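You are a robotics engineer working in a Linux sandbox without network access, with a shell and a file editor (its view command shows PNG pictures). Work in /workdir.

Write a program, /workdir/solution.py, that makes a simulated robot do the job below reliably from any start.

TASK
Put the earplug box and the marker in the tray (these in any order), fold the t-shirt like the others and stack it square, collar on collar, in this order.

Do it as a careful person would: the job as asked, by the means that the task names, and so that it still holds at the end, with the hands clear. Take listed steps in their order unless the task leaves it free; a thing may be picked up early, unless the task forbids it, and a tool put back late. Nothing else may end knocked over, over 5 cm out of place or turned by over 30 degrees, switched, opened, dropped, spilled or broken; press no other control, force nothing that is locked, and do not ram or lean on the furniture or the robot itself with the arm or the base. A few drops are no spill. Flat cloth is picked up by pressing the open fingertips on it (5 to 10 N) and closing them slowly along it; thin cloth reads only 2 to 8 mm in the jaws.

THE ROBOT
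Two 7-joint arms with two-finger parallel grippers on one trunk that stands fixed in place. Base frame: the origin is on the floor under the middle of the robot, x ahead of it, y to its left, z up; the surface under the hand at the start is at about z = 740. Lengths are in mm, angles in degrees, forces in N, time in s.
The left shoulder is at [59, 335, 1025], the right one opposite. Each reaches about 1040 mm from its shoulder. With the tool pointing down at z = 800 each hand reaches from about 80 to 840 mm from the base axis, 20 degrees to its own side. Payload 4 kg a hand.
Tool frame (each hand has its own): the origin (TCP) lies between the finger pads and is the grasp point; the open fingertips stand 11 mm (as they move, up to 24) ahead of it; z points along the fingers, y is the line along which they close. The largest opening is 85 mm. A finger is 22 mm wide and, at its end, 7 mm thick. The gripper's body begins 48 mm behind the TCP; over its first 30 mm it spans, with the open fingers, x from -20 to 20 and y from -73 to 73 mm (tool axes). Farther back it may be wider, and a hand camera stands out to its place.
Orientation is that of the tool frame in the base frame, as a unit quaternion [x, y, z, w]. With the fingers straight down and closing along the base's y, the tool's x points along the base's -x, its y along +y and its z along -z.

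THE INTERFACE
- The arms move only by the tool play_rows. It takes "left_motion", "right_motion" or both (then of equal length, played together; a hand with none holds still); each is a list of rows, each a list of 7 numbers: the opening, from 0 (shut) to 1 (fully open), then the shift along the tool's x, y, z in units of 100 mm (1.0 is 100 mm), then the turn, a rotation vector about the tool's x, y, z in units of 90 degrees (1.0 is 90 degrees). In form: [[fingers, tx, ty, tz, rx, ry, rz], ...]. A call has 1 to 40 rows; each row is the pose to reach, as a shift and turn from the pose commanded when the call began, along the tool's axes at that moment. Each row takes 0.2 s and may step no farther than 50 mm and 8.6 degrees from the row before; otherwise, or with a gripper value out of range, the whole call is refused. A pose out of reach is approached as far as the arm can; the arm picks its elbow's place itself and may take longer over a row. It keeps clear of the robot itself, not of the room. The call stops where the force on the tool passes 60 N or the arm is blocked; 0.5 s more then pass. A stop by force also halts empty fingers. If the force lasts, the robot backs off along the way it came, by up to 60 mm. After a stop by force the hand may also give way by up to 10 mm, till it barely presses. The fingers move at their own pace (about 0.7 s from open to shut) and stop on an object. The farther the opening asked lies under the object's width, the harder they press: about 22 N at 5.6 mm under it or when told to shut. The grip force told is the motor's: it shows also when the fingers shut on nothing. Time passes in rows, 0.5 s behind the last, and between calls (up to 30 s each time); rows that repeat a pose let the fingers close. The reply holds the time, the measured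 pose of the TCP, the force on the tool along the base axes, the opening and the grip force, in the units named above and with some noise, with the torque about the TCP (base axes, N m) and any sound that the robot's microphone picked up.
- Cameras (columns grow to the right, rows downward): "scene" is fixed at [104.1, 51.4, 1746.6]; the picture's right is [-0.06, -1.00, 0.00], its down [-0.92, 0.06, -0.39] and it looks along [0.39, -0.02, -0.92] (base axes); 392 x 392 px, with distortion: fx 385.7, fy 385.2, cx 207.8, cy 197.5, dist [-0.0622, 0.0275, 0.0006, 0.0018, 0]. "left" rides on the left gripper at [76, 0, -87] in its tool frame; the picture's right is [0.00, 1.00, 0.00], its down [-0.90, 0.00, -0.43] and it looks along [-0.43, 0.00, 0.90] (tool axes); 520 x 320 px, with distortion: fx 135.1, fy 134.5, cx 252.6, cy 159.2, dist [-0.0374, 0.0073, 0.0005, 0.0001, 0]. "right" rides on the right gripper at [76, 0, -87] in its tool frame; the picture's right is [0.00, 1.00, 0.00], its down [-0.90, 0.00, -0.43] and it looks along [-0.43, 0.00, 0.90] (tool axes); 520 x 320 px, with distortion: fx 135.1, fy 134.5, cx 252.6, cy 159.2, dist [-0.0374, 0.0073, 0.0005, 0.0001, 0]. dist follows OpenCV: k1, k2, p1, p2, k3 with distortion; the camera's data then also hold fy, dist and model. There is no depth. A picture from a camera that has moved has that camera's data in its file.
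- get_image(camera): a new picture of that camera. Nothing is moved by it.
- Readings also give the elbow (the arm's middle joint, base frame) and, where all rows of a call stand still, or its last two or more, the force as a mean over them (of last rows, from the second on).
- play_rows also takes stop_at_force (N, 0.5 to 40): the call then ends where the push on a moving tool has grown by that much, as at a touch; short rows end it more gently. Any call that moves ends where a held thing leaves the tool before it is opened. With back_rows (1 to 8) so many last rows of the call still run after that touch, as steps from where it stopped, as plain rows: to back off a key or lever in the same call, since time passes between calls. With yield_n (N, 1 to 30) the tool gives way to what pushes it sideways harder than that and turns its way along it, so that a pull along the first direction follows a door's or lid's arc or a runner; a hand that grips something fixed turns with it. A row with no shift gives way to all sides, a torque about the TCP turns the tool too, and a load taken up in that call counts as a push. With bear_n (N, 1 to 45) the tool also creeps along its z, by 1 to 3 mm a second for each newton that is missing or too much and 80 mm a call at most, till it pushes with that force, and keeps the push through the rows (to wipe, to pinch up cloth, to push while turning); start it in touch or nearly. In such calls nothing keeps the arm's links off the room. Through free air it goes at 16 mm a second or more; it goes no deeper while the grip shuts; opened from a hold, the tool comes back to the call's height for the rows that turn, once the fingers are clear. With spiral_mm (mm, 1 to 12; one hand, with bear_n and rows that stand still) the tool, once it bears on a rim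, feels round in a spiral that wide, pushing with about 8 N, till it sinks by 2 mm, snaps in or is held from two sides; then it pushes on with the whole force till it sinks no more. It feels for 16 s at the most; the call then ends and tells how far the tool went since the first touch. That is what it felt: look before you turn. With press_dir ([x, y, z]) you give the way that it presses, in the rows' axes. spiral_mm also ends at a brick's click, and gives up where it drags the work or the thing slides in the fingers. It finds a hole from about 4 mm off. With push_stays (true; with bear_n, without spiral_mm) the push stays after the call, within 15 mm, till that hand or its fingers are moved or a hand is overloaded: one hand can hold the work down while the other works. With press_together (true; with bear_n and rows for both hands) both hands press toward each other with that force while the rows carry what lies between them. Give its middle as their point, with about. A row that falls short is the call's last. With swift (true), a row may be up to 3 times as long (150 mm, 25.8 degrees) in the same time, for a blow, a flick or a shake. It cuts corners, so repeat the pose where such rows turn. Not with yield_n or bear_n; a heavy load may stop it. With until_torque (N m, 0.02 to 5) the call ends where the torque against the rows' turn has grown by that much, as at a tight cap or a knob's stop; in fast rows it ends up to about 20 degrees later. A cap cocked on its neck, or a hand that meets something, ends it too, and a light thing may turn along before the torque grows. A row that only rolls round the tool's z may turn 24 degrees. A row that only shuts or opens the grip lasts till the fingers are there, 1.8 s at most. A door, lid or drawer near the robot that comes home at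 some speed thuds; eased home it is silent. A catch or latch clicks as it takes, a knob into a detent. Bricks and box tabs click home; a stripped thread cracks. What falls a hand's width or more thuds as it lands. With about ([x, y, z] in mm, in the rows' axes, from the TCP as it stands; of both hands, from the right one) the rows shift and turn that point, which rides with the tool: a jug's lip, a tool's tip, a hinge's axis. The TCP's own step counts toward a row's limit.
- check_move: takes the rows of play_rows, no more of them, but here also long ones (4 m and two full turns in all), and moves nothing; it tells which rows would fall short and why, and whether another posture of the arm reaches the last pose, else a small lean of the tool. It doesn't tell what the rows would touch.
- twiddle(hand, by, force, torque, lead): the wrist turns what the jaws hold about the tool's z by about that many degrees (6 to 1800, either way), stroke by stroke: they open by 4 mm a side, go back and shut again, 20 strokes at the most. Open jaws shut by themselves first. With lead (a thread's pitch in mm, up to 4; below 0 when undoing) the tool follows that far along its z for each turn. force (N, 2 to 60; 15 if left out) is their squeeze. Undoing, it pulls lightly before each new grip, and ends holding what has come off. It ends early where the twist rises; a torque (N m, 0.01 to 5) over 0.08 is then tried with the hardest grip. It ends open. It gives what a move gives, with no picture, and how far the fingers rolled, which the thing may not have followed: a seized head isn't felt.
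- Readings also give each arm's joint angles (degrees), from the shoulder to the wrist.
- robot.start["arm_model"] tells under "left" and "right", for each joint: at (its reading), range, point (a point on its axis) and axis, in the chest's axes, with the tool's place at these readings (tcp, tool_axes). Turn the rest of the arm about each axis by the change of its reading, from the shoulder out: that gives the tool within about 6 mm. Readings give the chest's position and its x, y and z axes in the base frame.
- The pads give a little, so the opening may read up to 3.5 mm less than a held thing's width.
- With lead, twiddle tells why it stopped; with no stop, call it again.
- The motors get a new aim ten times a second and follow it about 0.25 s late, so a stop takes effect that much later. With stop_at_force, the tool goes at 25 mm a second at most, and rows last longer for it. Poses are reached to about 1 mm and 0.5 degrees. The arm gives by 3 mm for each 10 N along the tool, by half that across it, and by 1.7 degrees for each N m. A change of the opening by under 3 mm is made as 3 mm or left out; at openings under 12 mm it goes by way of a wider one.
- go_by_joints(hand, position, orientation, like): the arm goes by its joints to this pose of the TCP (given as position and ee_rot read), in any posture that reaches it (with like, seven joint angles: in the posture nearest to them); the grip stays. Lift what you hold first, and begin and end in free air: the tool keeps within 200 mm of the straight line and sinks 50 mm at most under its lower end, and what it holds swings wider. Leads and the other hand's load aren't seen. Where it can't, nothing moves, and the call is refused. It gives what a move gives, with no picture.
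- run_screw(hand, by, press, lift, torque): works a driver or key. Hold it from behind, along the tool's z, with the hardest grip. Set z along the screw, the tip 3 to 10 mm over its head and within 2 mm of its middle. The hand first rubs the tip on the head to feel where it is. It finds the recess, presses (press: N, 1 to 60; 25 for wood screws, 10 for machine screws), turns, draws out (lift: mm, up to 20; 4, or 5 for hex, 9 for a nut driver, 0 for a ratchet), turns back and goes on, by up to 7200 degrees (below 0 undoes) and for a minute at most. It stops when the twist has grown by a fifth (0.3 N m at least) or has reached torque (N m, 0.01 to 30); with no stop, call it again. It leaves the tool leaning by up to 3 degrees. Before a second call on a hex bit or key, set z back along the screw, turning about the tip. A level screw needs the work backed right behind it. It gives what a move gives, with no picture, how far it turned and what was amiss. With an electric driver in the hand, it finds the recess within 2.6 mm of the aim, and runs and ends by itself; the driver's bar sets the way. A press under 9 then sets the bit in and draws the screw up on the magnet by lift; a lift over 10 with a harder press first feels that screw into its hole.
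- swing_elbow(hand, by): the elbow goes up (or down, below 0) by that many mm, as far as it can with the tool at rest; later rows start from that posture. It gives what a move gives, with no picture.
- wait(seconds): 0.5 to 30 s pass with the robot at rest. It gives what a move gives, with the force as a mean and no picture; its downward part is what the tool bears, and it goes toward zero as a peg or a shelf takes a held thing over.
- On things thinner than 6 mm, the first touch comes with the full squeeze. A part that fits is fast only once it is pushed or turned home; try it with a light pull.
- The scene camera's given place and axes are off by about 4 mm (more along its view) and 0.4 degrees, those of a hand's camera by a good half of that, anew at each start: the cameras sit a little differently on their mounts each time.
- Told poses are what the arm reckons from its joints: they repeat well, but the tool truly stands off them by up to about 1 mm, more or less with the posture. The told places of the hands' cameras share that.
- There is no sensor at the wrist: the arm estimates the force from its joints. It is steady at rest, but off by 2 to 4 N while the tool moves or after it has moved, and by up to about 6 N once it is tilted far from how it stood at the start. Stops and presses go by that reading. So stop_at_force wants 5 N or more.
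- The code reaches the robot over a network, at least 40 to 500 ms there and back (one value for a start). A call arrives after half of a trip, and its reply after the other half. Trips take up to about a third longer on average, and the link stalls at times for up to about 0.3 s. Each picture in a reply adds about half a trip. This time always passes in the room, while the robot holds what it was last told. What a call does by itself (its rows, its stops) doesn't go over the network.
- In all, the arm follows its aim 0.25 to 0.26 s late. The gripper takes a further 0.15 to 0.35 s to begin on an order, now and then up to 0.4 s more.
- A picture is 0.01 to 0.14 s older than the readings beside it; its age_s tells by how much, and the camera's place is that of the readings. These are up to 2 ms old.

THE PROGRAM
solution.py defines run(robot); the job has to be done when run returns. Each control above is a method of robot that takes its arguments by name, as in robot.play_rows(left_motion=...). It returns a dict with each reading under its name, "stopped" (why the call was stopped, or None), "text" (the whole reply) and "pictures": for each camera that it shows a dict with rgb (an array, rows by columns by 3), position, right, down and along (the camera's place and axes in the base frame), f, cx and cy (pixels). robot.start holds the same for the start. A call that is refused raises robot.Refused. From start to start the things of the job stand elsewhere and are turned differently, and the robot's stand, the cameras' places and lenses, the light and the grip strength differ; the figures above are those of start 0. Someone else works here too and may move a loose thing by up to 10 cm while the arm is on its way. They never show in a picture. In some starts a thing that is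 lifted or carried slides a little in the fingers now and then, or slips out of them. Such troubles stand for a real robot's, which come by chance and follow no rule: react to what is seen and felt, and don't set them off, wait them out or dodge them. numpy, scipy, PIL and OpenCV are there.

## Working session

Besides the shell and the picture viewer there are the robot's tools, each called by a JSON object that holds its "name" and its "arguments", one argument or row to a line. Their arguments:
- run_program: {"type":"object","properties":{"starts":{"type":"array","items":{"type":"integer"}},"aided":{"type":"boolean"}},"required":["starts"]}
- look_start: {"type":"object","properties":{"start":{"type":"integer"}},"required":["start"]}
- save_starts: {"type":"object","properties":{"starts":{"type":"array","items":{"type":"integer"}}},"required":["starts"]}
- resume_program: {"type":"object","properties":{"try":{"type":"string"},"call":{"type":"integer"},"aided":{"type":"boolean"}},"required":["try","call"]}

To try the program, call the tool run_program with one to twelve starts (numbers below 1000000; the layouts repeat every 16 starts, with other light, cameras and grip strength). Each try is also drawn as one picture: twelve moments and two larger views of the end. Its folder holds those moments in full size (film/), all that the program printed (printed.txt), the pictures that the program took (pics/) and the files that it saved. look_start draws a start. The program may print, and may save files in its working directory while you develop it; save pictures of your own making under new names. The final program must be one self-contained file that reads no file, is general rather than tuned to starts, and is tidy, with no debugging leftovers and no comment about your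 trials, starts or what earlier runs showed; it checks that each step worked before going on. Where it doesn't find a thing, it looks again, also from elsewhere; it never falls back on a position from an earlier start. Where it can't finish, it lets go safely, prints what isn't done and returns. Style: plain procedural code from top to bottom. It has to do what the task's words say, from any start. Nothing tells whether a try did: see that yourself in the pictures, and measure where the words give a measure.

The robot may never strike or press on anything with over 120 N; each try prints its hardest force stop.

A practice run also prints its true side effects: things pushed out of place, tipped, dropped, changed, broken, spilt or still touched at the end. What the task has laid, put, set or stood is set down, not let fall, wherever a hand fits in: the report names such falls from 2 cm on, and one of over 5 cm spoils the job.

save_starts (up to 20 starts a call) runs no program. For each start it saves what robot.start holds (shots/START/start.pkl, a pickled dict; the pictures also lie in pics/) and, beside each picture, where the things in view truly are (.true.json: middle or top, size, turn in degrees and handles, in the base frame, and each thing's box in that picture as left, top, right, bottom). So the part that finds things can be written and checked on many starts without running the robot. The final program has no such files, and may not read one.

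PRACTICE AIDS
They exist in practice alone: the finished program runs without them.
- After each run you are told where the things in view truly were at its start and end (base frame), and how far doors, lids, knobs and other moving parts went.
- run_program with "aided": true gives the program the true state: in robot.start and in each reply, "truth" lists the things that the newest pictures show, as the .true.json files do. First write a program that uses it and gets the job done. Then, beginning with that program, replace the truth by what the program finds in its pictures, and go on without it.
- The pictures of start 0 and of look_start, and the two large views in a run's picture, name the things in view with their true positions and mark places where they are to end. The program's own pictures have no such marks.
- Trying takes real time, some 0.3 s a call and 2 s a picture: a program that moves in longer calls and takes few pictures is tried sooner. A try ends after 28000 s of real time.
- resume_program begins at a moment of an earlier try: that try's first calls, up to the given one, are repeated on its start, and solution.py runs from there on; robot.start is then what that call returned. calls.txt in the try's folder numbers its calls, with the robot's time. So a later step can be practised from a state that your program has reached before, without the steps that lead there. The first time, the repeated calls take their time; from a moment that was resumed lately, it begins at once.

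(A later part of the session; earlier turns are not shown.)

{"name": "run_program", "arguments": {
  "starts": [511,512,513,514,515,516,517,518,519,520,521,522],
  "aided": true
}}

```text
start 511: the program ran to its end; ended at 342 s after 163 calls; force stops 0; side effects: none; picture: runs/036_start511/film.png
truly, at the start (base frame, mm): earplug box middle [362.0, 144.0, 751.0], turned -46.0 degrees; tray inside top [405.0, 270.0, 744.0], turned -106.0 degrees; marker middle [475.0, 45.0, 749.0], turned -6.0 degrees; red t-shirt middle [694.0, -223.0, 742.0], its own corners (two of the hem, then the upper outer ends) [[370.0, -526.0, 742.0], [292.0, -35.0, 742.0], [817.0, 163.0, 741.0], [930.0, -552.0, 741.0]], the middle of its top edge [1003.0, -174.0, 742.0], 100% lying open; tray middle [405.0, 270.0, 755.0], turned -106.0 degrees
truly, at the end (base frame, mm): earplug box middle [399.0, 252.0, 755.0], turned -16.0 degrees; tray inside top [405.0, 270.0, 744.0], turned -106.0 degrees; marker middle [410.0, 288.0, 753.0], turned -16.0 degrees; red t-shirt middle [610.0, -751.0, 792.0], its own corners (two of the hem, then the upper outer ends) [[748.0, -682.0, 783.0], [733.0, -762.0, 781.0], [607.0, -807.0, 804.0], [694.0, -786.0, 805.0]], the middle of its top edge [800.0, -738.0, 781.0], 29% lying open; tray middle [405.0, 270.0, 755.0], turned -106.0 degrees; folded red t-shirt middle [622.0, -749.0, 769.0], turned -86.0 degrees
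That went wrong: injected.
Done.

start 512: the program ran to its end; ended at 335 s after 161 calls; force stops 0; side effects: none; picture: runs/036_start512/film.png
truly, at the start (base frame, mm): earplug box middle [374.0, 43.0, 751.0], turned -43.0 degrees; tray inside top [455.0, 257.0, 744.0], turned -96.0 degrees; marker middle [580.0, 36.0, 749.0], turned 4.0 degrees; red t-shirt middle [744.0, -223.0, 742.0], its own corners (two of the hem, then the upper outer ends) [[420.0, -526.0, 742.0], [342.0, -34.0, 742.0], [866.0, 163.0, 741.0], [981.0, -551.0, 741.0]], the middle of its top edge [1053.0, -173.0, 742.0], 100% lying open; tray middle [455.0, 257.0, 755.0], turned -96.0 degrees
truly, at the end (base frame, mm): earplug box middle [455.0, 240.0, 755.0], turned -6.0 degrees; tray inside top [455.0, 257.0, 744.0], turned -96.0 degrees; marker middle [456.0, 276.0, 753.0], turned -6.0 degrees; red t-shirt middle [685.0, -748.0, 790.0], its own corners (two of the hem, then the upper outer ends) [[833.0, -690.0, 786.0], [811.0, -763.0, 781.0], [748.0, -785.0, 789.0], [764.0, -795.0, 795.0]], the middle of its top edge [870.0, -745.0, 781.0], 29% lying open; tray middle [455.0, 257.0, 755.0], turned -96.0 degrees; folded red t-shirt middle [697.0, -727.0, 769.0], turned -87.0 degrees
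That went wrong: injected.
Done.

start 513: the program ran to its end; ended at 349 s after 162 calls; force stops 0; side effects: none; picture: runs/036_start513/film.png
truly, at the start (base frame, mm): earplug box middle [321.0, 70.0, 751.0], turned -39.0 degrees; tray inside top [381.0, 246.0, 744.0], turned -95.0 degrees; marker middle [447.0, 80.0, 749.0], turned 16.0 degrees; red t-shirt middle [694.0, -223.0, 742.0], its own corners (two of the hem, then the upper outer ends) [[370.0, -526.0, 742.0], [292.0, -34.0, 742.0], [816.0, 163.0, 741.0], [931.0, -551.0, 741.0]], the middle of its top edge [1003.0, -173.0, 742.0], 100% lying open; tray middle [381.0, 246.0, 755.0], turned -95.0 degrees
truly, at the end (base frame, mm): earplug box middle [380.0, 229.0, 755.0], turned -5.0 degrees; tray inside top [381.0, 246.0, 744.0], turned -95.0 degrees; marker middle [382.0, 264.0, 753.0], turned -5.0 degrees; red t-shirt middle [683.0, -736.0, 790.0], its own corners (two of the hem, then the upper outer ends) [[824.0, -677.0, 786.0], [786.0, -781.0, 782.0], [754.0, -826.0, 785.0], [754.0, -779.0, 798.0]], the middle of its top edge [873.0, -727.0, 781.0], 31% lying open; tray middle [381.0, 246.0, 755.0], turned -95.0 degrees; folded red t-shirt middle [706.0, -732.0, 769.0], turned -89.0 degrees; folded red t-shirt middle [708.0, -735.0, 750.0], turned -89.0 degrees
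That went wrong: injected.
Done.

start 514: the program ran to its end; ended at 317 s after 159 calls; force stops 0; side effects: none; picture: runs/036_start514/film.png
truly, at the start (base frame, mm): earplug box middle [350.0, 156.0, 751.0], turned -76.0 degrees; tray inside top [486.0, 351.0, 744.0], turned -103.0 degrees; marker middle [520.0, 221.0, 749.0], turned 3.0 degrees; red t-shirt middle [694.0, -173.0, 742.0], its own corners (two of the hem, then the upper outer ends) [[370.0, -476.0, 742.0], [292.0, 15.0, 742.0], [817.0, 213.0, 741.0], [930.0, -502.0, 741.0]], the middle of its top edge [1003.0, -124.0, 742.0], 100% lying open; tray middle [486.0, 351.0, 755.0], turned -103.0 degrees
truly, at the end (base frame, mm): earplug box middle [483.0, 335.0, 755.0], turned -13.0 degrees; tray inside top [486.0, 351.0, 744.0], turned -103.0 degrees; marker middle [490.0, 370.0, 753.0], turned -13.0 degrees; red t-shirt middle [623.0, -687.0, 790.0], its own corners (two of the hem, then the upper outer ends) [[753.0, -607.0, 795.0], [778.0, -710.0, 781.0], [714.0, -735.0, 789.0], [698.0, -732.0, 802.0]], the middle of its top edge [803.0, -638.0, 781.0], 30% lying open; tray middle [486.0, 351.0, 755.0], turned -103.0 degrees; folded red t-shirt middle [631.0, -678.0, 769.0], turned -78.0 degrees; folded red t-shirt middle [636.0, -679.0, 750.0], turned -79.0 degrees
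A call was refused: injected.
Done.

start 515: the program ran to its end; ended at 348 s after 158 calls; force stops 0; side effects: none; picture: runs/036_start515/film.png
truly, at the start (base frame, mm): earplug box middle [377.0, 119.0, 751.0], turned -53.0 degrees; tray inside top [415.0, 249.0, 744.0], turned -74.0 degrees; marker middle [510.0, 137.0, 749.0], turned -3.0 degrees; red t-shirt middle [694.0, -223.0, 742.0], its own corners (two of the hem, then the upper outer ends) [[370.0, -526.0, 742.0], [292.0, -34.0, 742.0], [816.0, 163.0, 741.0], [931.0, -551.0, 741.0]], the middle of its top edge [1003.0, -173.0, 742.0], 100% lying open; tray middle [415.0, 249.0, 755.0], turned -74.0 degrees
truly, at the end (base frame, mm): earplug box middle [424.0, 232.0, 755.0], turned 17.0 degrees; tray inside top [415.0, 249.0, 744.0], turned -74.0 degrees; marker middle [411.0, 267.0, 753.0], turned 17.0 degrees; red t-shirt middle [667.0, -741.0, 790.0], its own corners (two of the hem, then the upper outer ends) [[793.0, -651.0, 792.0], [796.0, -758.0, 781.0], [722.0, -836.0, 785.0], [738.0, -770.0, 799.0]], the middle of its top edge [856.0, -715.0, 781.0], 31% lying open; tray middle [415.0, 249.0, 755.0], turned -74.0 degrees; folded red t-shirt middle [676.0, -726.0, 769.0], turned -83.0 degrees; folded red t-shirt middle [680.0, -727.0, 750.0], turned -83.0 degrees
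A call was refused: injected.
Done.

start 516: the program ran to its end; ended at 332 s after 156 calls; force stops 0; side effects: none; picture: runs/036_start516/film.png
truly, at the start (base frame, mm): earplug box middle [444.0, 25.0, 751.0], turned -87.0 degrees; tray inside top [465.0, 272.0, 744.0], turned -63.0 degrees; marker middle [549.0, 89.0, 749.0], turned -6.0 degrees; red t-shirt middle [694.0, -223.0, 742.0], its own corners (two of the hem, then the upper outer ends) [[370.0, -526.0, 742.0], [292.0, -35.0, 742.0], [817.0, 163.0, 741.0], [930.0, -552.0, 741.0]], the middle of its top edge [1003.0, -174.0, 742.0], 100% lying open; tray middle [465.0, 272.0, 755.0], turned -63.0 degrees
truly, at the end (base frame, mm): earplug box middle [474.0, 257.0, 755.0], turned 27.0 degrees; tray inside top [465.0, 272.0, 744.0], turned -63.0 degrees; marker middle [455.0, 290.0, 753.0], turned 28.0 degrees; red t-shirt middle [623.0, -725.0, 790.0], its own corners (two of the hem, then the upper outer ends) [[774.0, -678.0, 787.0], [735.0, -765.0, 781.0], [624.0, -834.0, 797.0], [689.0, -776.0, 799.0]], the middle of its top edge [814.0, -716.0, 781.0], 31% lying open; tray middle [465.0, 272.0, 755.0], turned -63.0 degrees; folded red t-shirt middle [645.0, -712.0, 769.0], turned -90.0 degrees; folded red t-shirt middle [649.0, -714.0, 750.0], turned -91.0 degrees
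Done.

start 517: the program ran to its end; ended at 338 s after 159 calls; force stops 0; side effects: none; picture: runs/036_start517/film.png
truly, at the start (base frame, mm): earplug box middle [333.0, 60.0, 751.0], turned -85.0 degrees; tray inside top [381.0, 263.0, 744.0], turned -70.0 degrees; marker middle [452.0, 113.0, 749.0], turned -32.0 degrees; red t-shirt middle [694.0, -223.0, 742.0], its own corners (two of the hem, then the upper outer ends) [[370.0, -526.0, 742.0], [292.0, -35.0, 742.0], [817.0, 163.0, 741.0], [930.0, -552.0, 741.0]], the middle of its top edge [1003.0, -174.0, 742.0], 100% lying open; tray middle [381.0, 263.0, 755.0], turned -70.0 degrees
truly, at the end (base frame, mm): earplug box middle [389.0, 248.0, 755.0], turned 19.0 degrees; tray inside top [381.0, 263.0, 744.0], turned -70.0 degrees; marker middle [375.0, 280.0, 753.0], turned -161.0 degrees; red t-shirt middle [589.0, -737.0, 790.0], its own corners (two of the hem, then the upper outer ends) [[742.0, -681.0, 795.0], [724.0, -771.0, 781.0], [638.0, -827.0, 791.0], [657.0, -789.0, 802.0]], the middle of its top edge [773.0, -731.0, 781.0], 29% lying open; tray middle [381.0, 263.0, 755.0], turned -70.0 degrees; folded red t-shirt middle [613.0, -731.0, 769.0], turned -90.0 degrees; folded red t-shirt middle [618.0, -732.0, 750.0], turned -90.0 degrees
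Done.

start 518: the program ran to its end; ended at 355 s after 155 calls; force stops 0; side effects: none; picture: runs/036_start518/film.png
truly, at the start (base frame, mm): earplug box middle [352.0, 100.0, 751.0], turned -91.0 degrees; tray inside top [386.0, 297.0, 744.0], turned -77.0 degrees; marker middle [457.0, 96.0, 749.0], turned -16.0 degrees; red t-shirt middle [694.0, -173.0, 742.0], its own corners (two of the hem, then the upper outer ends) [[370.0, -476.0, 742.0], [292.0, 16.0, 742.0], [816.0, 213.0, 741.0], [931.0, -501.0, 741.0]], the middle of its top edge [1003.0, -123.0, 742.0], 100% lying open; tray middle [386.0, 297.0, 755.0], turned -77.0 degrees
truly, at the end (base frame, mm): earplug box middle [389.0, 278.0, 755.0], turned 12.0 degrees; tray inside top [386.0, 297.0, 744.0], turned -77.0 degrees; marker middle [379.0, 317.0, 753.0], turned 13.0 degrees; red t-shirt middle [605.0, -678.0, 791.0], its own corners (two of the hem, then the upper outer ends) [[739.0, -603.0, 795.0], [726.0, -681.0, 781.0], [683.0, -730.0, 793.0], [682.0, -715.0, 805.0]], the middle of its top edge [791.0, -644.0, 781.0], 29% lying open; tray middle [386.0, 297.0, 755.0], turned -77.0 degrees; folded red t-shirt middle [613.0, -659.0, 769.0], turned -80.0 degrees; folded red t-shirt middle [619.0, -661.0, 750.0], turned -82.0 degrees
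Done.

start 519: the program ran to its end; ended at 322 s after 154 calls; force stops 0; side effects: none; picture: runs/036_start519/film.png
truly, at the start (base frame, mm): earplug box middle [453.0, 65.0, 751.0], turned -32.0 degrees; tray inside top [382.0, 264.0, 744.0], turned -44.0 degrees; marker middle [583.0, 92.0, 749.0], turned 21.0 degrees; red t-shirt middle [694.0, -223.0, 742.0], its own corners (two of the hem, then the upper outer ends) [[370.0, -526.0, 742.0], [292.0, -34.0, 742.0], [816.0, 163.0, 741.0], [931.0, -551.0, 741.0]], the middle of its top edge [1003.0, -173.0, 742.0], 100% lying open; tray middle [382.0, 264.0, 755.0], turned -44.0 degrees
truly, at the end (base frame, mm): earplug box middle [396.0, 250.0, 755.0], turned 45.0 degrees; tray inside top [382.0, 264.0, 744.0], turned -44.0 degrees; marker middle [369.0, 277.0, 753.0], turned 46.0 degrees; red t-shirt middle [598.0, -733.0, 792.0], its own corners (two of the hem, then the upper outer ends) [[735.0, -662.0, 795.0], [721.0, -718.0, 781.0], [674.0, -762.0, 787.0], [681.0, -757.0, 799.0]], the middle of its top edge [779.0, -729.0, 781.0], 28% lying open; tray middle [382.0, 264.0, 755.0], turned -44.0 degrees; folded red t-shirt middle [618.0, -716.0, 769.0], turned -83.0 degrees
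Done.

start 520: the program ran to its end; ended at 407 s after 162 calls; force stops 0; side effects: none; picture: runs/036_start520/film.png
truly, at the start (base frame, mm): earplug box middle [340.0, 40.0, 751.0], turned -85.0 degrees; tray inside top [385.0, 252.0, 744.0], turned -96.0 degrees; marker middle [449.0, 105.0, 749.0], turned -28.0 degrees; red t-shirt middle [694.0, -223.0, 742.0], its own corners (two of the hem, then the upper outer ends) [[370.0, -526.0, 742.0], [292.0, -34.0, 742.0], [816.0, 163.0, 741.0], [931.0, -551.0, 741.0]], the middle of its top edge [1003.0, -173.0, 742.0], 100% lying open; tray middle [385.0, 252.0, 755.0], turned -96.0 degrees
truly, at the end (base frame, mm): earplug box middle [385.0, 233.0, 755.0], turned -6.0 degrees; tray inside top [385.0, 252.0, 744.0], turned -96.0 degrees; marker middle [387.0, 271.0, 753.0], turned 174.0 degrees; red t-shirt middle [603.0, -723.0, 791.0], its own corners (two of the hem, then the upper outer ends) [[734.0, -642.0, 789.0], [741.0, -725.0, 781.0], [676.0, -794.0, 796.0], [675.0, -744.0, 799.0]], the middle of its top edge [781.0, -678.0, 781.0], 30% lying open; tray middle [385.0, 252.0, 755.0], turned -96.0 degrees; folded red t-shirt middle [618.0, -726.0, 769.0], turned -76.0 degrees; folded red t-shirt middle [625.0, -726.0, 750.0], turned -77.0 degrees
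Done.

start 521: the program ran to its end; ended at 382 s after 155 calls; force stops 0; side effects: none; picture: runs/036_start521/film.png
truly, at the start (base frame, mm): earplug box middle [378.0, 101.0, 751.0], turned -36.0 degrees; tray inside top [383.0, 252.0, 744.0], turned -61.0 degrees; marker middle [540.0, 83.0, 749.0], turned 28.0 degrees; red t-shirt middle [694.0, -223.0, 742.0], its own corners (two of the hem, then the upper outer ends) [[370.0, -526.0, 742.0], [292.0, -34.0, 742.0], [816.0, 163.0, 741.0], [931.0, -551.0, 741.0]], the middle of its top edge [1003.0, -173.0, 742.0], 100% lying open; tray middle [383.0, 252.0, 755.0], turned -61.0 degrees
truly, at the end (base frame, mm): earplug box middle [391.0, 236.0, 755.0], turned 29.0 degrees; tray inside top [383.0, 252.0, 744.0], turned -61.0 degrees; marker middle [373.0, 271.0, 753.0], turned 29.0 degrees; red t-shirt middle [599.0, -722.0, 790.0], its own corners (two of the hem, then the upper outer ends) [[733.0, -647.0, 790.0], [706.0, -735.0, 784.0], [685.0, -788.0, 790.0], [672.0, -746.0, 800.0]], the middle of its top edge [789.0, -698.0, 781.0], 30% lying open; tray middle [383.0, 252.0, 755.0], turned -61.0 degrees; folded red t-shirt middle [613.0, -704.0, 769.0], turned -83.0 degrees; folded red t-shirt middle [619.0, -704.0, 750.0], turned -84.0 degrees
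Done.

start 522: the program ran to its end; ended at 334 s after 154 calls; force stops 0; side effects: none; picture: runs/036_start522/film.png
truly, at the start (base frame, mm): earplug box middle [388.0, 90.0, 751.0], turned -55.0 degrees; tray inside top [401.0, 279.0, 744.0], turned -112.0 degrees; marker middle [602.0, 123.0, 749.0], turned -6.0 degrees; red t-shirt middle [694.0, -223.0, 742.0], its own corners (two of the hem, then the upper outer ends) [[370.0, -526.0, 742.0], [292.0, -34.0, 742.0], [816.0, 163.0, 741.0], [931.0, -551.0, 741.0]], the middle of its top edge [1003.0, -173.0, 742.0], 100% lying open; tray middle [401.0, 279.0, 755.0], turned -112.0 degrees
truly, at the end (base frame, mm): earplug box middle [410.0, 298.0, 755.0], turned -22.0 degrees; tray inside top [401.0, 279.0, 744.0], turned -112.0 degrees; marker middle [393.0, 261.0, 753.0], turned 158.0 degrees; red t-shirt middle [604.0, -721.0, 791.0], its own corners (two of the hem, then the upper outer ends) [[750.0, -662.0, 793.0], [729.0, -750.0, 781.0], [626.0, -808.0, 792.0], [669.0, -760.0, 803.0]], the middle of its top edge [794.0, -717.0, 781.0], 30% lying open; tray middle [401.0, 279.0, 755.0], turned -112.0 degrees; folded red t-shirt middle [622.0, -704.0, 769.0], turned -88.0 degrees; folded red t-shirt middle [626.0, -705.0, 750.0], turned -90.0 degrees
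Done.
```

```bash
cd /workdir && cp solution.py dev/solution_036.py && cp fin/final.py solution.py && wc -l fin/final.py && ls runs | tail -30 && cat dev/x_full.py
```

```text
1045 fin/final.py
032_start1108
032_start1109
032_start1110
032_start1111
032_start738
034_start1112
034_start1113
034_start1114
034_start1115
034_start1116
034_start1117
034_start1118
034_start1119
034_start1120
034_start1121
034_start1122
034_start1123
035_start1113
036_start511
036_start512
036_start513
036_start514
036_start515
036_start516
036_start517
036_start518
036_start519
036_start520
036_start521
036_start522


# ---- flip experiments (resume at the last look at the pile)
def snap(tag, cams=("scene", "left", "right")):
    for c in cams:
        S["robot"].get_image(c, name=tag)


def turn_onto_pile(near, pile):
    packet, pictures = survey("folded shirt", near[:2], 150)
    packet, half = between_sides(pictures, packet, -160, 130, TABLE + 12)
    fold = edge(pictures, packet, (-185, 120), (-185, -120), TABLE + 12, 40)[:, 0].mean()
    collar = edge(pictures, packet, (168, -45), (168, 45), TABLE + 3, 40)[:, 0].mean() + 17
    u, v = axes(packet)
    holds = {hand: Hold(PACKET_PINCH, np.array([at, -half]), 90, 0, [((at - 20, -half), (at + ahead, -half))])
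             for hand, at, ahead in (("left", fold + X["near"], 70), ("right", collar - X["far"], 40))}
    travel({"left": state(place(packet, (holds["left"].point[0], 0)), 850, packet[2], opening=50),
            "right": state((660, -500), 920, packet[2], opening=50)})
    leaning = changed(take(packet, {"left": holds["left"]})["left"], 3 * v, z=TABLE + 20, lean=-15 * v)
    carry({"left": [changed(now("left"), z=TABLE + 20), leaning]})
    move({"right": [state(place(packet, holds["right"].point), 900, packet[2], opening=50)]})
    starts = {"left": leaning, **take(packet, {"right": holds["right"]})}
    length, first = 2 * half - PACKET_PINCH.bite, 5 - PILE_HALF - OVERHANG
    hanging = PILE_TOP + length
    lifting, crossing, laying = X["path"](length, first, hanging)
    for waypoints in (lifting, crossing, laying):
        ways = {hand: [] for hand in HANDS}
        for across, z, *tilts in waypoints:
            for hand, tilt, apart, dv, dz in zip(HANDS, tilts, X["du"], X["dv"], X["dz"]):
                if waypoints is lifting:
                    xy, head = starts[hand][:2] + apart * u + across * v, packet[2]
                else:
                    along = holds[hand].point[0] + apart - (fold + collar) / 2 + AHEAD
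                    xy, head = place(pile, (along, across + dv)), pile[2]
                toward = pile[2] - 80 if hand == "left" else from_shoulder(hand, xy)
                ways[hand].append(state(xy, z + (dz if z > PILE_TOP + 60 else 0), head, tilt * unit(toward)))
        if X["snap"] and waypoints is not lifting:
            for k in range(len(waypoints)):
                move({hand: way[k:k + 1] for hand, way in ways.items()}, 30)
                snap("%s%d" % ("c" if waypoints is crossing else "l", k))
        elif X["pause"] and waypoints is laying:
            for a, b in ((0, 1), (1, 2), (2, 4)):
                move({hand: way[a:b] for hand, way in ways.items()}, 30)
        else:
            move(ways, 30)
    v, pull = axes(pile)[1], np.clip(collar_lag(pile), 0, 32)
    log("   pull", pull)
    ends = {hand: changed(ways[hand][-1], share * pull * v) for hand, share in zip(HANDS, X["share"])}
    move({hand: [changed(s, rise=4), s] for hand, s in ends.items()}, 12)
    release({"right": ends["right"]}, v, stroke=70, opening=32, rise=BRUSH)
    move({"right": [state((680, -620), 950, 0, opening=85)]})
    if X["snap"]:
        snap("r")
    upright = changed(ends["left"], lean=(0, 0))
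    move({"left": [upright]})
    release({"left": upright}, v, stroke=70, opening=32, rise=BRUSH)
    park_left()


def usual(length, first, hanging):
    lifting = [(15, TABLE + 60, 18, 0), (60, TABLE + 0.8 * length, 24, 10), (50, hanging + 45, 30, 15)]
    crossing = [(first, hanging + 45, 76, 25), (first, hanging, 76, 25)]
    laying = [(first + 55, hanging - 20, 76, 25), ((first + LAST) / 2, PILE_TOP + length / 2 + 15, 55, 15),
              (LAST - 35, PILE_TOP + 40, 30, 5), (LAST, PILE_TOP + 12, 30, 5)]
    return lifting, crossing, laying


X = dict(near=32, far=95, du=(-3, 3), dv=(3, -3), dz=(0, 0), share=(0.5, 1.0), path=usual, snap=False, pause=False)
A, B, C = dict(X=dict(X, pause=True), OVERHANG=25.0), dict(X=dict(X, share=(0.0, 1.0), dv=(-3, -3))), dict(X=dict(X, dz=(15, 0)))
FAULT = None
VARIANTS = dict(zip(range(511, 523), (A, B, C) * 4))
for start, fault in ((511, "fold_left_side"), (512, "fold_right_side"), (513, "fold_in_half"), (514, "half"), (515, "whole")):
    VARIANTS[start] = dict(VARIANTS[start], FAULT=fault)


def fail_after(name):
    real = globals()[name]

    def wrapped(*a):
        out = real(*a)
        log("   pose", name, out)
        if FAULT == name and not D.get("done"):
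            D["done"] = True
            raise Trouble("injected")
        return out
    globals()[name] = wrapped


for name in ("fold_left_side", "fold_right_side", "fold_in_half"):
    fail_after(name)
spy_on("fit", lambda out, pictures, name, *a: ("fit", name, round(out[0], 3), out[1]))
plain_rows = Spy.play_rows


def breaking_rows(s, **k):
    if FAULT in ("half", "whole") and not D.get("done") and "fold_left_side" in caller() and len(k.get("left_motion", [])) == 13 and width("left") < 10 and width("right") < 10:
        D["done"] = True
        plain_rows(s, **({a: b[:7] for a, b in k.items()} if FAULT == "half" else k))
        raise s.Refused("injected")
    return plain_rows(s, **k)


Spy.play_rows = breaking_rows
```

```bash
cd /workdir && cat fin/final.py | head -520
```

```text
"""Puts the earplug box and the marker in the tray, then folds the t-shirt and stacks it on the pile.

The t-shirt lies front down. Its sides are folded in and its hem is folded up; then both hands turn it over onto the
pile. As the pile lies beyond the left hand's reach, it is slid nearer for this and afterwards slid back.

Lengths are in mm and angles in degrees, in the base frame. A pose is (x, y, heading). In a garment's own frame,
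u runs from the hem toward the collar and v to the left.
"""
from collections import namedtuple

import cv2
import numpy as np
from scipy.optimize import minimize
from scipy.spatial.transform import Rotation as Rot

HANDS = ("left", "right")
SHOULDER = {"left": np.array([59.0, 335.0, 1025.0]), "right": np.array([59.0, -335.0, 1025.0])}
UPPER_ARM, FOREARM = 420.8, 314.4
POSTURE = [0, 25, -35, 80, 15, 80, 145]  # joint angles with the elbow up, from which the hand can turn to the front
TIP = 23.0  # the shut fingertips stand this far ahead of the TCP
WRIST = 309.5 + TIP  # and this far ahead of the wrist's centre
TABLE = 740.0
PILE_TOP = TABLE + 39
PILE_HALF = 143.0  # half the width of the folded shirts

HEM, NECK = 249.0, 680.0  # half the hem's width, and from the hem to the neck
HALF, WAIST = 160.0, 145.0  # half the width between the side folds, at the shoulders and at the hem
CUFF_LOW, CUFF_TOP, SHOULDER_TIP = np.array([(397.0, 298.0), (535.0, 385.0), (648.0, 212.0)])
OPEN_SIDE = [(0, HEM), (420, HEM), CUFF_LOW, CUFF_TOP, SHOULDER_TIP, (700, 75), (NECK, 30)]
FOLDED_SIDE = [(0, WAIST), (673, HALF), (700, 75), (NECK, 30)]
PACKET_SIDE = [(-185, HALF), (158, HALF), (185, 75), (165, 30)]
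PILE_SIDE = [(-179, 138), (146, 138), (168, 78), (152, 35)]
STACK_SIDE = [(-182, PILE_HALF), (153, PILE_HALF), (180, 75), (160, 30)]

S = {}  # the robot, its last reply and the openings last asked for


class Trouble(Exception):
    """A step did not work out."""


# ---------------------------------------------------------------- calling the robot

def ask(control, **arguments):
    """The reply to a call that may safely be made again if it is refused."""
    for _ in range(4):
        try:
            return getattr(S["robot"], control)(**arguments)
        except S["robot"].Refused as refusal:
            print(f"A call was refused: {refusal}.")
    raise Trouble(f"the robot keeps refusing {control}")


def order(control, **arguments):
    """Orders a move; False if it was refused. It may then have been made in part, so the readings are taken anew."""
    try:
        S["last"] = getattr(S["robot"], control)(**arguments)
        return True
    except S["robot"].Refused as refusal:
        print(f"A call was refused: {refusal}.")
        S["last"] = ask("wait", seconds=0.5)
        return False


# ---------------------------------------------------------------- geometry

def unit(angle):
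    return np.array([np.cos(np.radians(angle)), np.sin(np.radians(angle))])


def heading(vector):
    return float(np.degrees(np.arctan2(vector[1], vector[0])))


def wrap(angle, centre, period=360.0):
    return (angle - centre + period / 2) % period - period / 2 + centre


def axes(pose):
    return np.array([unit(pose[2]), unit(pose[2] + 90)])


def place(pose, points):
    """Points given as (u, v) in the frame of the pose, in the base frame."""
    return np.asarray(pose[:2]) + np.asarray(points) @ axes(pose)


def local(pose, points):
    """Points given in the base frame, as (u, v) in the frame of the pose."""
    return (np.asarray(points) - pose[:2]) @ axes(pose).T


def moved(pose, shift, turn=0.0):
    return np.r_[place(pose, shift), pose[2] + turn]


def rectangle(length, breadth):
    return np.array([(-1, -1), (1, -1), (1, 1), (-1, 1)]) * (length / 2, breadth / 2)


def garment(left, right):
    return np.array([(u, -v) for u, v in right] + [(u, v) for u, v in left[::-1]], float)


# ---------------------------------------------------------------- seeing

Model = namedtuple("Model", "colour outline low high")  # the outline reaches from the height low to the height high
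MODELS = {
    "earplug box": Model("pink", rectangle(55, 40), TABLE, TABLE + 22),
    "marker": Model("bright", rectangle(120, 15), TABLE + 7, TABLE + 11),
    "tray": Model("blue", rectangle(160, 110), TABLE + 26, TABLE + 30),
    "flat shirt": Model("red", garment(OPEN_SIDE, OPEN_SIDE), TABLE + 2, TABLE + 2),
    "shirt with one side folded": Model("red", garment(FOLDED_SIDE, OPEN_SIDE), TABLE + 3, TABLE + 3),
    "shirt with both sides folded": Model("red", garment(FOLDED_SIDE, FOLDED_SIDE), TABLE + 6, TABLE + 6),
    "folded shirt": Model("red", garment(PACKET_SIDE, PACKET_SIDE), TABLE + 12, TABLE + 12),
    "pile": Model("red", garment(PILE_SIDE, PILE_SIDE), TABLE + 30, TABLE + 30),
    "pile with the shirt": Model("red", garment(STACK_SIDE, STACK_SIDE), TABLE + 45, TABLE + 45),
}


def look(hand):
    return dict(ask("get_image", camera=hand)["pictures"][hand], opening=width(hand))


def colours_at(picture, points, z):
    """The picture's colours at a grid of (x, y) points of height z, and which of these points it shows."""
    rays = np.dstack([points, np.full(points.shape[:2], z)]) - picture["position"]
    depth = rays @ picture["along"]
    x, y = rays @ picture["right"] / np.maximum(depth, 1), rays @ picture["down"] / np.maximum(depth, 1)
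    k1, k2, p1, p2, k3 = picture["dist"]
    r2 = x * x + y * y
    gain = 1 + r2 * (k1 + r2 * (k2 + r2 * k3))
    column = picture["cx"] + picture["f"] * (x * gain + 2 * p1 * x * y + p2 * (r2 + 2 * x * x))
    row = picture["cy"] + picture["fy"] * (y * gain + p1 * (r2 + 2 * y * y) + 2 * p2 * x * y)
    rows, columns = picture["rgb"].shape[:2]
    in_view = (depth > 1) & (r2 < 6) & (column > 0) & (column < columns - 1) & (row > 0) & (row < rows - 1)
    aside, below = abs(column - picture["cx"]) - 0.56 * picture["opening"], row - picture["cy"]
    off_the_fingers = (below < 9 + 0.65 * np.maximum(aside - 24, 0)) | ((aside < -9) & (below < 75))
    shown = in_view & off_the_fingers
    image = cv2.GaussianBlur(picture["rgb"].astype(np.float32), (0, 0), 0.6)
    column, row = (np.where(shown, a, 0).astype(np.float32) for a in (column, row))
    return cv2.remap(image, column, row, cv2.INTER_LINEAR), shown


def likeness(pictures, colour, points, z):
    """How like the colour the grid's points look, from -1 to 1, and 0 where no picture shows them."""
    total = np.zeros(points.shape[:2], np.float32)
    for picture in pictures:
        rgb, shown = colours_at(picture, points, z)
        r, g, b = cv2.split(rgb)
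        if colour == "red":
            margin = np.minimum(0.72 * r - g, 1.22 * g + 6 - b) / (0.1 * r + 3)
        elif colour == "pink":
            pale = 0.3 * (255 - g) + 8
            margin = np.minimum(r - g - np.minimum(0.16 * r, pale), b - g - np.minimum(0.19 * g, pale)) / (0.06 * r + 3)
        elif colour == "blue":
            margin = np.minimum(0.66 * b - r, 0.88 * b - g) / (0.1 * b + 3)
        else:  # brighter than its surroundings, and near a yellow cap
            around, peak = cv2.medianBlur(g.astype(np.uint8), 41), cv2.dilate(g, np.ones((13, 13)))
            level = np.maximum(0.6 * around + 0.4 * peak, np.minimum(1.15 * around + 6, 225))
            margin = np.minimum(g - level, np.minimum(g - 0.74 * r, 1.25 * r - b)) / 10
            cap = shown & (margin > 0) & (b < 0.8 * g)
            margin[cv2.distanceTransform((~cap).astype(np.uint8), cv2.DIST_L2, 5) > 80] = -1
        total += np.clip(margin, -1, 1) * shown
    return np.clip(total, -1, 1)


def filled(shape, polygon, grow=0):
    mask = cv2.fillPoly(np.zeros(shape, np.uint8), [np.round(polygon).astype(np.int32)], 1)
    return cv2.dilate(mask, cv2.getStructuringElement(cv2.MORPH_ELLIPSE, (2 * grow + 1, 2 * grow + 1))) > 0


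def without_holes(view, convex):
    """A likeness map with the insides of its blobs filled, so that print and shadows don't count against them."""
    blobs = cv2.findContours((view > 0).astype(np.uint8), cv2.RETR_EXTERNAL, cv2.CHAIN_APPROX_NONE)[0]
    if convex:
        blobs = [cv2.convexHull(blob) for blob in blobs]
    solid = cv2.erode(cv2.drawContours(np.zeros(view.shape, np.uint8), blobs, -1, 1, -1), np.ones((3, 3)))
    return np.where(solid > 0, abs(np.sign(view)), view)


def best_guesses(view, allowed, outline, turns):
    """The three best poses, in pixels, for the outline among the allowed places of a likeness map."""
    radius, guesses = int(np.linalg.norm(outline, axis=1).max()) + 5, []
    for turn in turns:
        polygon = place((radius, radius, turn), outline)
        inside, wider = (filled((2 * radius + 1, 2 * radius + 1), polygon, grow) for grow in (0, 4))
        rim = wider & ~inside
        score = cv2.filter2D(view, -1, inside / inside.sum() - 0.5 * rim / rim.sum(), borderType=cv2.BORDER_CONSTANT)
        score[~allowed] = -9
        row, column = np.unravel_index(score.argmax(), score.shape)
        guesses.append((score[row, column], column, row, turn))
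    return np.array(sorted(guesses)[-3:])[:, 1:]


def fit(pictures, name, near, within):
    """How well the named thing matches the pictures at best, within that distance of near, and its pose there."""
    colour, outline, low, high = MODELS[name]
    cloth = colour == "red"
    step, coarse, turns = (3.0, 4, range(-60, 61, 5)) if cloth else (1.5, 2, range(-90, 90, 10))
    z, eye = (low + high) / 2, pictures[0]["position"]
    extent = within + np.linalg.norm(outline, axis=1).max() + 60
    offsets = np.dstack(np.meshgrid(*[np.arange(-extent, extent, step)] * 2))
    origin = near + offsets[0, 0]
    view = without_holes(likeness(pictures, colour, near + offsets, z), convex=not cloth)
    sums = np.cumsum(view, axis=1) - view / 2

    def silhouette(pose):
        points = place(pose, outline)
        if high > low:
            scales = [(eye[2] - z) / (eye[2] - level) for level in (low, high)]
            points = np.vstack([eye[:2] + (points - eye[:2]) * scale for scale in scales])
            points = cv2.convexHull(points.astype(np.float32), clockwise=False)[:, 0]
        return (points - origin) / step

    def misfit(pose):
        """Minus the likeness inside the silhouette, summed along its boundary."""
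        corners = silhouette(pose)
        sides = np.roll(corners, -1, axis=0) - corners
        samples = (corners[:, None] + sides[:, None] * np.linspace(0.01, 0.99, 50)[:, None]).astype(np.float32)
        values = cv2.remap(sums, samples, None, cv2.INTER_LINEAR, borderMode=cv2.BORDER_REPLICATE)
        return -values.mean(axis=1) @ sides[:, 1]

    cell = step * coarse
    allowed = np.linalg.norm(offsets[::coarse, ::coarse], axis=2) <= within
    fits = []
    for guess in best_guesses(cv2.blur(view, (coarse, coarse))[::coarse, ::coarse], allowed, outline / cell, turns):
        simplex = np.r_[origin + cell * guess[:2], guess[2]] + np.vstack([np.zeros(3), np.diag([cell, cell, 4])])
        options = dict(initial_simplex=simplex, xatol=0.1, fatol=0.1)
        pose = minimize(misfit, simplex[0], method="Nelder-Mead", options=options).x
        inside, wider = (filled(view.shape, silhouette(pose), grow) for grow in (0, 10))
        either = (inside & (view != 0)) | (wider & (view > 0))
        fits.append(((inside & (view > 0)).sum() / max(either.sum(), 0.6 * inside.sum(), 1), pose))
    return max(fits, key=lambda found: found[0])


def locate(pictures, name, near, within):
    """The pose of the named thing, if the pictures show it within that distance of near; else None."""
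    match, pose = fit(pictures, name, near, within)
    return pose if match > (0.85 if MODELS[name].colour == "red" else 0.55) else None


def edge(pictures, pose, a, b, z, reach=30):
    """The two ends of the cloth's edge near the line from a to b, in the pose's frame. The cloth lies on its left."""
    a, b = np.array([a, b], float)
    out = unit(heading(b - a) - 90)
    along, across = np.linspace(0, 1, 21), np.arange(-reach - 5.0, reach + 6.0)
    red = likeness(pictures, "red", place(pose, a + along[:, None, None] * (b - a) + across[:, None] * out), z)
    found = []
    for part, profile in zip(along, red):
        steps = [i for i in range(5, len(across) - 6) if profile[i - 4:i + 1].min() > 0 > profile[i + 1:i + 6].max()]
        if steps:
            i = min(steps, key=lambda i: abs(across[i]))
            found.append((part, across[i] + profile[i] / (profile[i] - profile[i + 1])))
    if len(found) < 7:
        raise Trouble("an edge of the cloth is not where it should be")
    part, offset = np.array(found).T
    i, j = np.triu_indices(len(part), 3)
    slope = np.median((offset[j] - offset[i]) / (part[j] - part[i]))
    start = np.median(offset - slope * part)
    return np.array([a + start * out, b + (start + slope) * out])


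# ---------------------------------------------------------------- moving

def state(xy, z, head, lean=(0.0, 0.0), opening=0.0):
    """A hand's state: where its shut fingertips are, the heading of its camera's side, its lean and its opening.
    The lean is the angle of the fingers from straight down, as a vector that points their way."""
    return np.array([xy[0], xy[1], z, head, lean[0], lean[1], opening], float)


def changed(s, shift=(0.0, 0.0), rise=0.0, z=None, lean=None, opening=None):
    return state(s[:2] + shift, s[2] + rise if z is None else z, s[3], s[4:6] if lean is None else lean,
                 s[6] if opening is None else opening)


def swing(lean):
    return Rot.from_rotvec(np.radians([lean[1], -lean[0], 0.0]))


def rotation(s):
    return swing(s[4:6]) * Rot.from_euler("z", s[3], degrees=True) * Rot.from_quat([1, 0, 0, 0])


def pointing(s):
    return rotation(s).apply([0, 0, 1])


def to_wrist(hand, s):
    """The vector from the shoulder to the wrist's centre."""
    return s[:3] - WRIST * pointing(s) - SHOULDER[hand]


def from_shoulder(hand, xy):
    return heading(xy - SHOULDER[hand][:2])


def now(hand):
    turn = Rot.from_quat(S["last"][hand + "_ee_rot"])
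    z = turn.apply([0, 0, 1])
    lean = np.degrees(np.arccos(np.clip(-z[2], -1, 1))) * unit(heading(z))
    head = heading((swing(lean).inv() * turn).apply([1, 0, 0]))
    tip = S["last"][hand + "_position"] + TIP * z
    return state(tip, tip[2], wrap(head, -50 if hand == "left" else 50), lean, S["opening"][hand])


def width(hand):
    return S["last"][hand + "_gripper_width"]


def in_reach(hand, s, toward=None, span=724.0):
    """The state, leaned (away from the shoulder, or toward a heading) just enough for the wrist to lie within span
    of the shoulder and not to bend too far."""
    s = np.array(s, float)
    way = unit(from_shoulder(hand, s[:2]) if toward is None else toward)
    while np.linalg.norm(s[4:6]) < 90:
        arm = to_wrist(hand, s)
        length = np.linalg.norm(arm)
        if length <= span:
            arm /= length
            down = arm[2] * arm - [0, 0, 1]
            cosine = min(1.0, (FOREARM ** 2 + length ** 2 - UPPER_ARM ** 2) / (2 * FOREARM * length))
            forearm = cosine * arm + np.sqrt(1 - cosine ** 2) * down / np.linalg.norm(down)
            if forearm @ pointing(s) > np.cos(np.radians(102)):
                break
        s[4:6] += 0.5 * way
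    return s


def in_steps(ways, step):
    """The hands' lists of states, filled in so that the hands pass them together and no step is too long."""
    last, rows = {hand: now(hand) for hand in ways}, {hand: [] for hand in ways}
    for k in range(max(len(way) for way in ways.values())):
        goal = {hand: way[min(k, len(way) - 1)] for hand, way in ways.items()}
        count = 1
        for hand in ways:
            change = goal[hand] - last[hand]
            roll, tilt = abs(change[3]), np.linalg.norm(change[4:6])
            turn = np.hypot(roll, tilt) + 0.3 * min(roll, tilt)
            count = max(count, int(np.ceil(np.linalg.norm(change[:3]) / step)), int(np.ceil(turn / 8.2)))
        for hand in ways:
            rows[hand] += list(np.linspace(last[hand], goal[hand], count + 1)[1:])
        last = goal
    return rows


def as_row(hand, s):
    back = Rot.from_quat(S["last"][hand + "_ee_rot"]).inv()
    shift = back.apply(s[:3] - TIP * pointing(s) - S["last"][hand + "_position"])
    return np.r_[np.clip(s[6] / 85, 0, 1), shift / 100, (back * rotation(s)).as_rotvec() / (np.pi / 2)].tolist()


def play(rows, **options):
    """Plays each hand's states in one call. If that is broken off, goes on from those nearest to the hands."""
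    for _ in range(3):
        motions = {hand + "_motion": [as_row(hand, s) for s in way] for hand, way in rows.items()}
        if order("play_rows", **motions, **options):
            S["opening"].update({hand: way[-1][6] for hand, way in rows.items()})
            return
        gaps = [np.array(way) - changed(now(hand), opening=width(hand)) for hand, way in rows.items()]
        reached = np.linalg.norm(gaps, axis=(0, 2)).argmin()
        S["opening"].update({hand: way[reached][6] for hand, way in rows.items()})
        rows = in_steps({hand: way[reached:] for hand, way in rows.items()}, 46.0)
    raise Trouble("a move was refused")


def move(ways, step=45.0, tolerance=20.0, per_call=36, **options):
    """Takes each hand through its list of states. True if they got there, False after a touch that was asked for."""
    rows = in_steps({hand: [in_reach(hand, s) for s in way] for hand, way in in_steps(ways, step).items()}, 46.0)
    for first in range(0, max(len(way) for way in rows.values()), per_call):
        parts = {hand: way[first:first + per_call] for hand, way in rows.items()}
        play(parts, **options)
        if S["last"]["stopped"] and "stop_at_force" in options:
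            return False
        short = max(np.linalg.norm(now(hand)[:3] - part[-1][:3]) for hand, part in parts.items())
        if S["last"]["stopped"] or short > tolerance:
            raise Trouble(f"a move ended early ({S['last']['stopped'] or 'out of reach'})")
    return True


def travel(goals, height=880.0):
    """Takes the hands to their states by way of a safe height."""
    ways = {}
    for hand, goal in goals.items():
        here = now(hand)
        ways[hand] = [changed(here, z=max(here[2], height)), changed(goal, z=max(goal[2], height)), goal]
    move(ways)


def get_ready():
    """Takes the hands to where the arms have room, and unwinds an arm whose joints would soon meet their ends."""
    move({"left": [state((480, 150), 1030, -180, opening=85)], "right": [state((520, -420), 1030, 155, opening=85)]},
         tolerance=np.inf)
    for hand in HANDS:
        if abs(np.subtract(S["last"][hand + "_joint angles"], POSTURE)).max() > 100:
            S["last"] = ask("go_by_joints", hand=hand, position=S["last"][hand + "_position"],
                            orientation=S["last"][hand + "_ee_rot"], like=POSTURE)
            if S["last"]["stopped"]:
                raise Trouble(f"the {hand} arm could not be unwound")


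def raise_elbow(hand):
    """Swings the elbow back to its highest place if it has sunk to the side, where it might meet the room."""
    arm = to_wrist(hand, now(hand))
    length = np.linalg.norm(arm)
    spread = np.arccos(min(1.0, (UPPER_ARM ** 2 + length ** 2 - FOREARM ** 2) / (2 * UPPER_ARM * length)))
    sunk = SHOULDER[hand][2] + UPPER_ARM * np.sin(np.arcsin(arm[2] / length) + spread) - S["last"][hand + "_elbow"][2]
    if sunk > 25:
        order("swing_elbow", hand=hand, by=float(sunk))


def park_left():
    """Takes the left hand out of the way, with its elbow kept up."""
    raise_elbow("left")
    travel({"left": state((400, 270), 930, -20, opening=85)})


def let_go():
    """Sets down what the hands hold, opens them and lifts them clear."""
    holding = [hand for hand in HANDS if S["opening"][hand] < width(hand) - 1]
    if holding:
        move({hand: [changed(now(hand), z=min(now(hand)[2], PILE_TOP + 60))] for hand in holding}, 25, np.inf)
    for hand in holding:
        move({hand: [changed(now(hand), z=TABLE + 6)]}, 45, np.inf, stop_at_force=8)
        move({hand: [changed(now(hand), opening=min(85, width(hand) + 12))]}, 45, np.inf)
    move({hand: [changed(now(hand), z=max(now(hand)[2], 900))] for hand in HANDS}, 30, np.inf)


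# ---------------------------------------------------------------- the earplug box and the marker

# The hand's head against the thing's heading, the thing's width there, and the shift along the thing.
Grip = namedtuple("Grip", "turn size shift")
GRIPS = {"marker": [Grip(0, 18, 0), Grip(0, 18, 22), Grip(0, 18, -22)],
         "earplug box": [Grip(90, 55, 0), Grip(0, 40, 0)]}
LEFT_VIEWS = [(480, 150), (600, 200), (430, -30), (400, 300), (650, -50)]
CARRY = 43.0  # how high a thing is carried


def find_things():
    """The poses of the tray and of the things, looking from one place after another till all are seen."""
    poses = dict.fromkeys(["tray", *GRIPS])
    for xy in LEFT_VIEWS:
        travel({"left": state(xy, 1030, -180, opening=85)})
        raise_elbow("left")
        pictures = [look("left")]
        poses = {name: locate(pictures, name, xy, 400) if pose is None else pose for name, pose in poses.items()}
        if all(pose is not None for pose in poses.values()):
            break
    if poses["tray"] is None:
        raise Trouble("the tray was not found")
    return poses, pictures


def in_tray(name, poses):
    if poses[name] is None:
        return False
    return bool((abs(local(poses["tray"], place(poses[name], MODELS[name].outline))) < (82, 57)).all())


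def finger_marks(pose, grip):
    """Points round the ends of the two open fingers, for a grip on a thing at that pose."""
    marks = [rectangle(22, grip.size + 18), rectangle(22, grip.size + 36), rectangle(0, grip.size + 36)]
    return place(moved(pose, (grip.shift, 0), grip.turn), np.vstack(marks))


def room_for(name, grip, poses):
    """How far the open fingers stay from the tray's wall and from the other thing."""
    gaps, marks = [], finger_marks(poses[name], grip).tolist()
    for other, pose in poses.items():
        if other != name and pose is not None:
            outline = place(pose, MODELS[other].outline).astype(np.float32)
            inside = np.array([cv2.pointPolygonTest(outline, tuple(mark), True) for mark in marks])
            gaps.append(inside.min() if other == "tray" and inside.mean() > 0 else -inside.max())
    return min(gaps)


def handy(pose, grip):
    """The pose, or the same turned by a half turn, whichever suits the left wrist for that grip."""
    return np.r_[pose[:2], wrap(pose[2] + grip.turn, -110, 180) - grip.turn]


def hover(name, pose, aim, height):
    """Brings the left hand to aim(pose) at that height, till the thing is seen to stay there. Returns its pose."""
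    for _ in range(5):
        move({"left": [changed(aim(pose), z=height)]}, step=35)
        before, pose = pose, locate([look("left")], name, pose[:2], 150)
        if pose is None:
            break
        pose[2] = wrap(pose[2], before[2], 180)
        if np.linalg.norm(pose[:2] - before[:2]) < 9 and abs(pose[2] - before[2]) < 7:
            return pose
    raise Trouble(f"the {name} was lost from sight")


def pick_up(name, poses, pictures, grip):
    """Takes the thing in the left hand. Returns the hand's state where it took it, and the grip as the hand has it."""
    on_cloth = likeness(pictures, "red", finger_marks(poses[name], grip)[None, :4], TABLE).max() > 0
    on_tray = (abs(local(poses["tray"], poses[name][:2])) < (80, 55)).all()
    z = TABLE + (7.5 if on_cloth or on_tray else 3.5)
    thing = handy(poses[name], grip)
    grip = grip._replace(shift=grip.shift * np.cos(np.radians(thing[2] - poses[name][2])))

    def over_thing(pose):
        return state(place(pose, (grip.shift, 0)), z, pose[2] + grip.turn, opening=grip.size + 18)

    travel({"left": changed(over_thing(thing), z=880)})
    spot = over_thing(hover(name, thing, over_thing, TABLE + 75))
    move({"left": [changed(spot, z=TABLE + 45)]})
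    if not move({"left": [spot]}, stop_at_force=8) and now("left")[2] > z + 4:
        raise Trouble(f"the fingers came down on something beside the {name}")
    spot = changed(spot, opening=0)
    move({"left": [spot]})
    move({"left": [changed(spot, rise=CARRY)]}, step=20)
    if width("left") < 0.6 * grip.size:
        raise Trouble(f"the {name} is not in the hand")
    return spot, grip


def set_in_tray(name, poses, grip, z):
    """Sets the held thing down along one side of the tray, in the room that the other leaves."""
```

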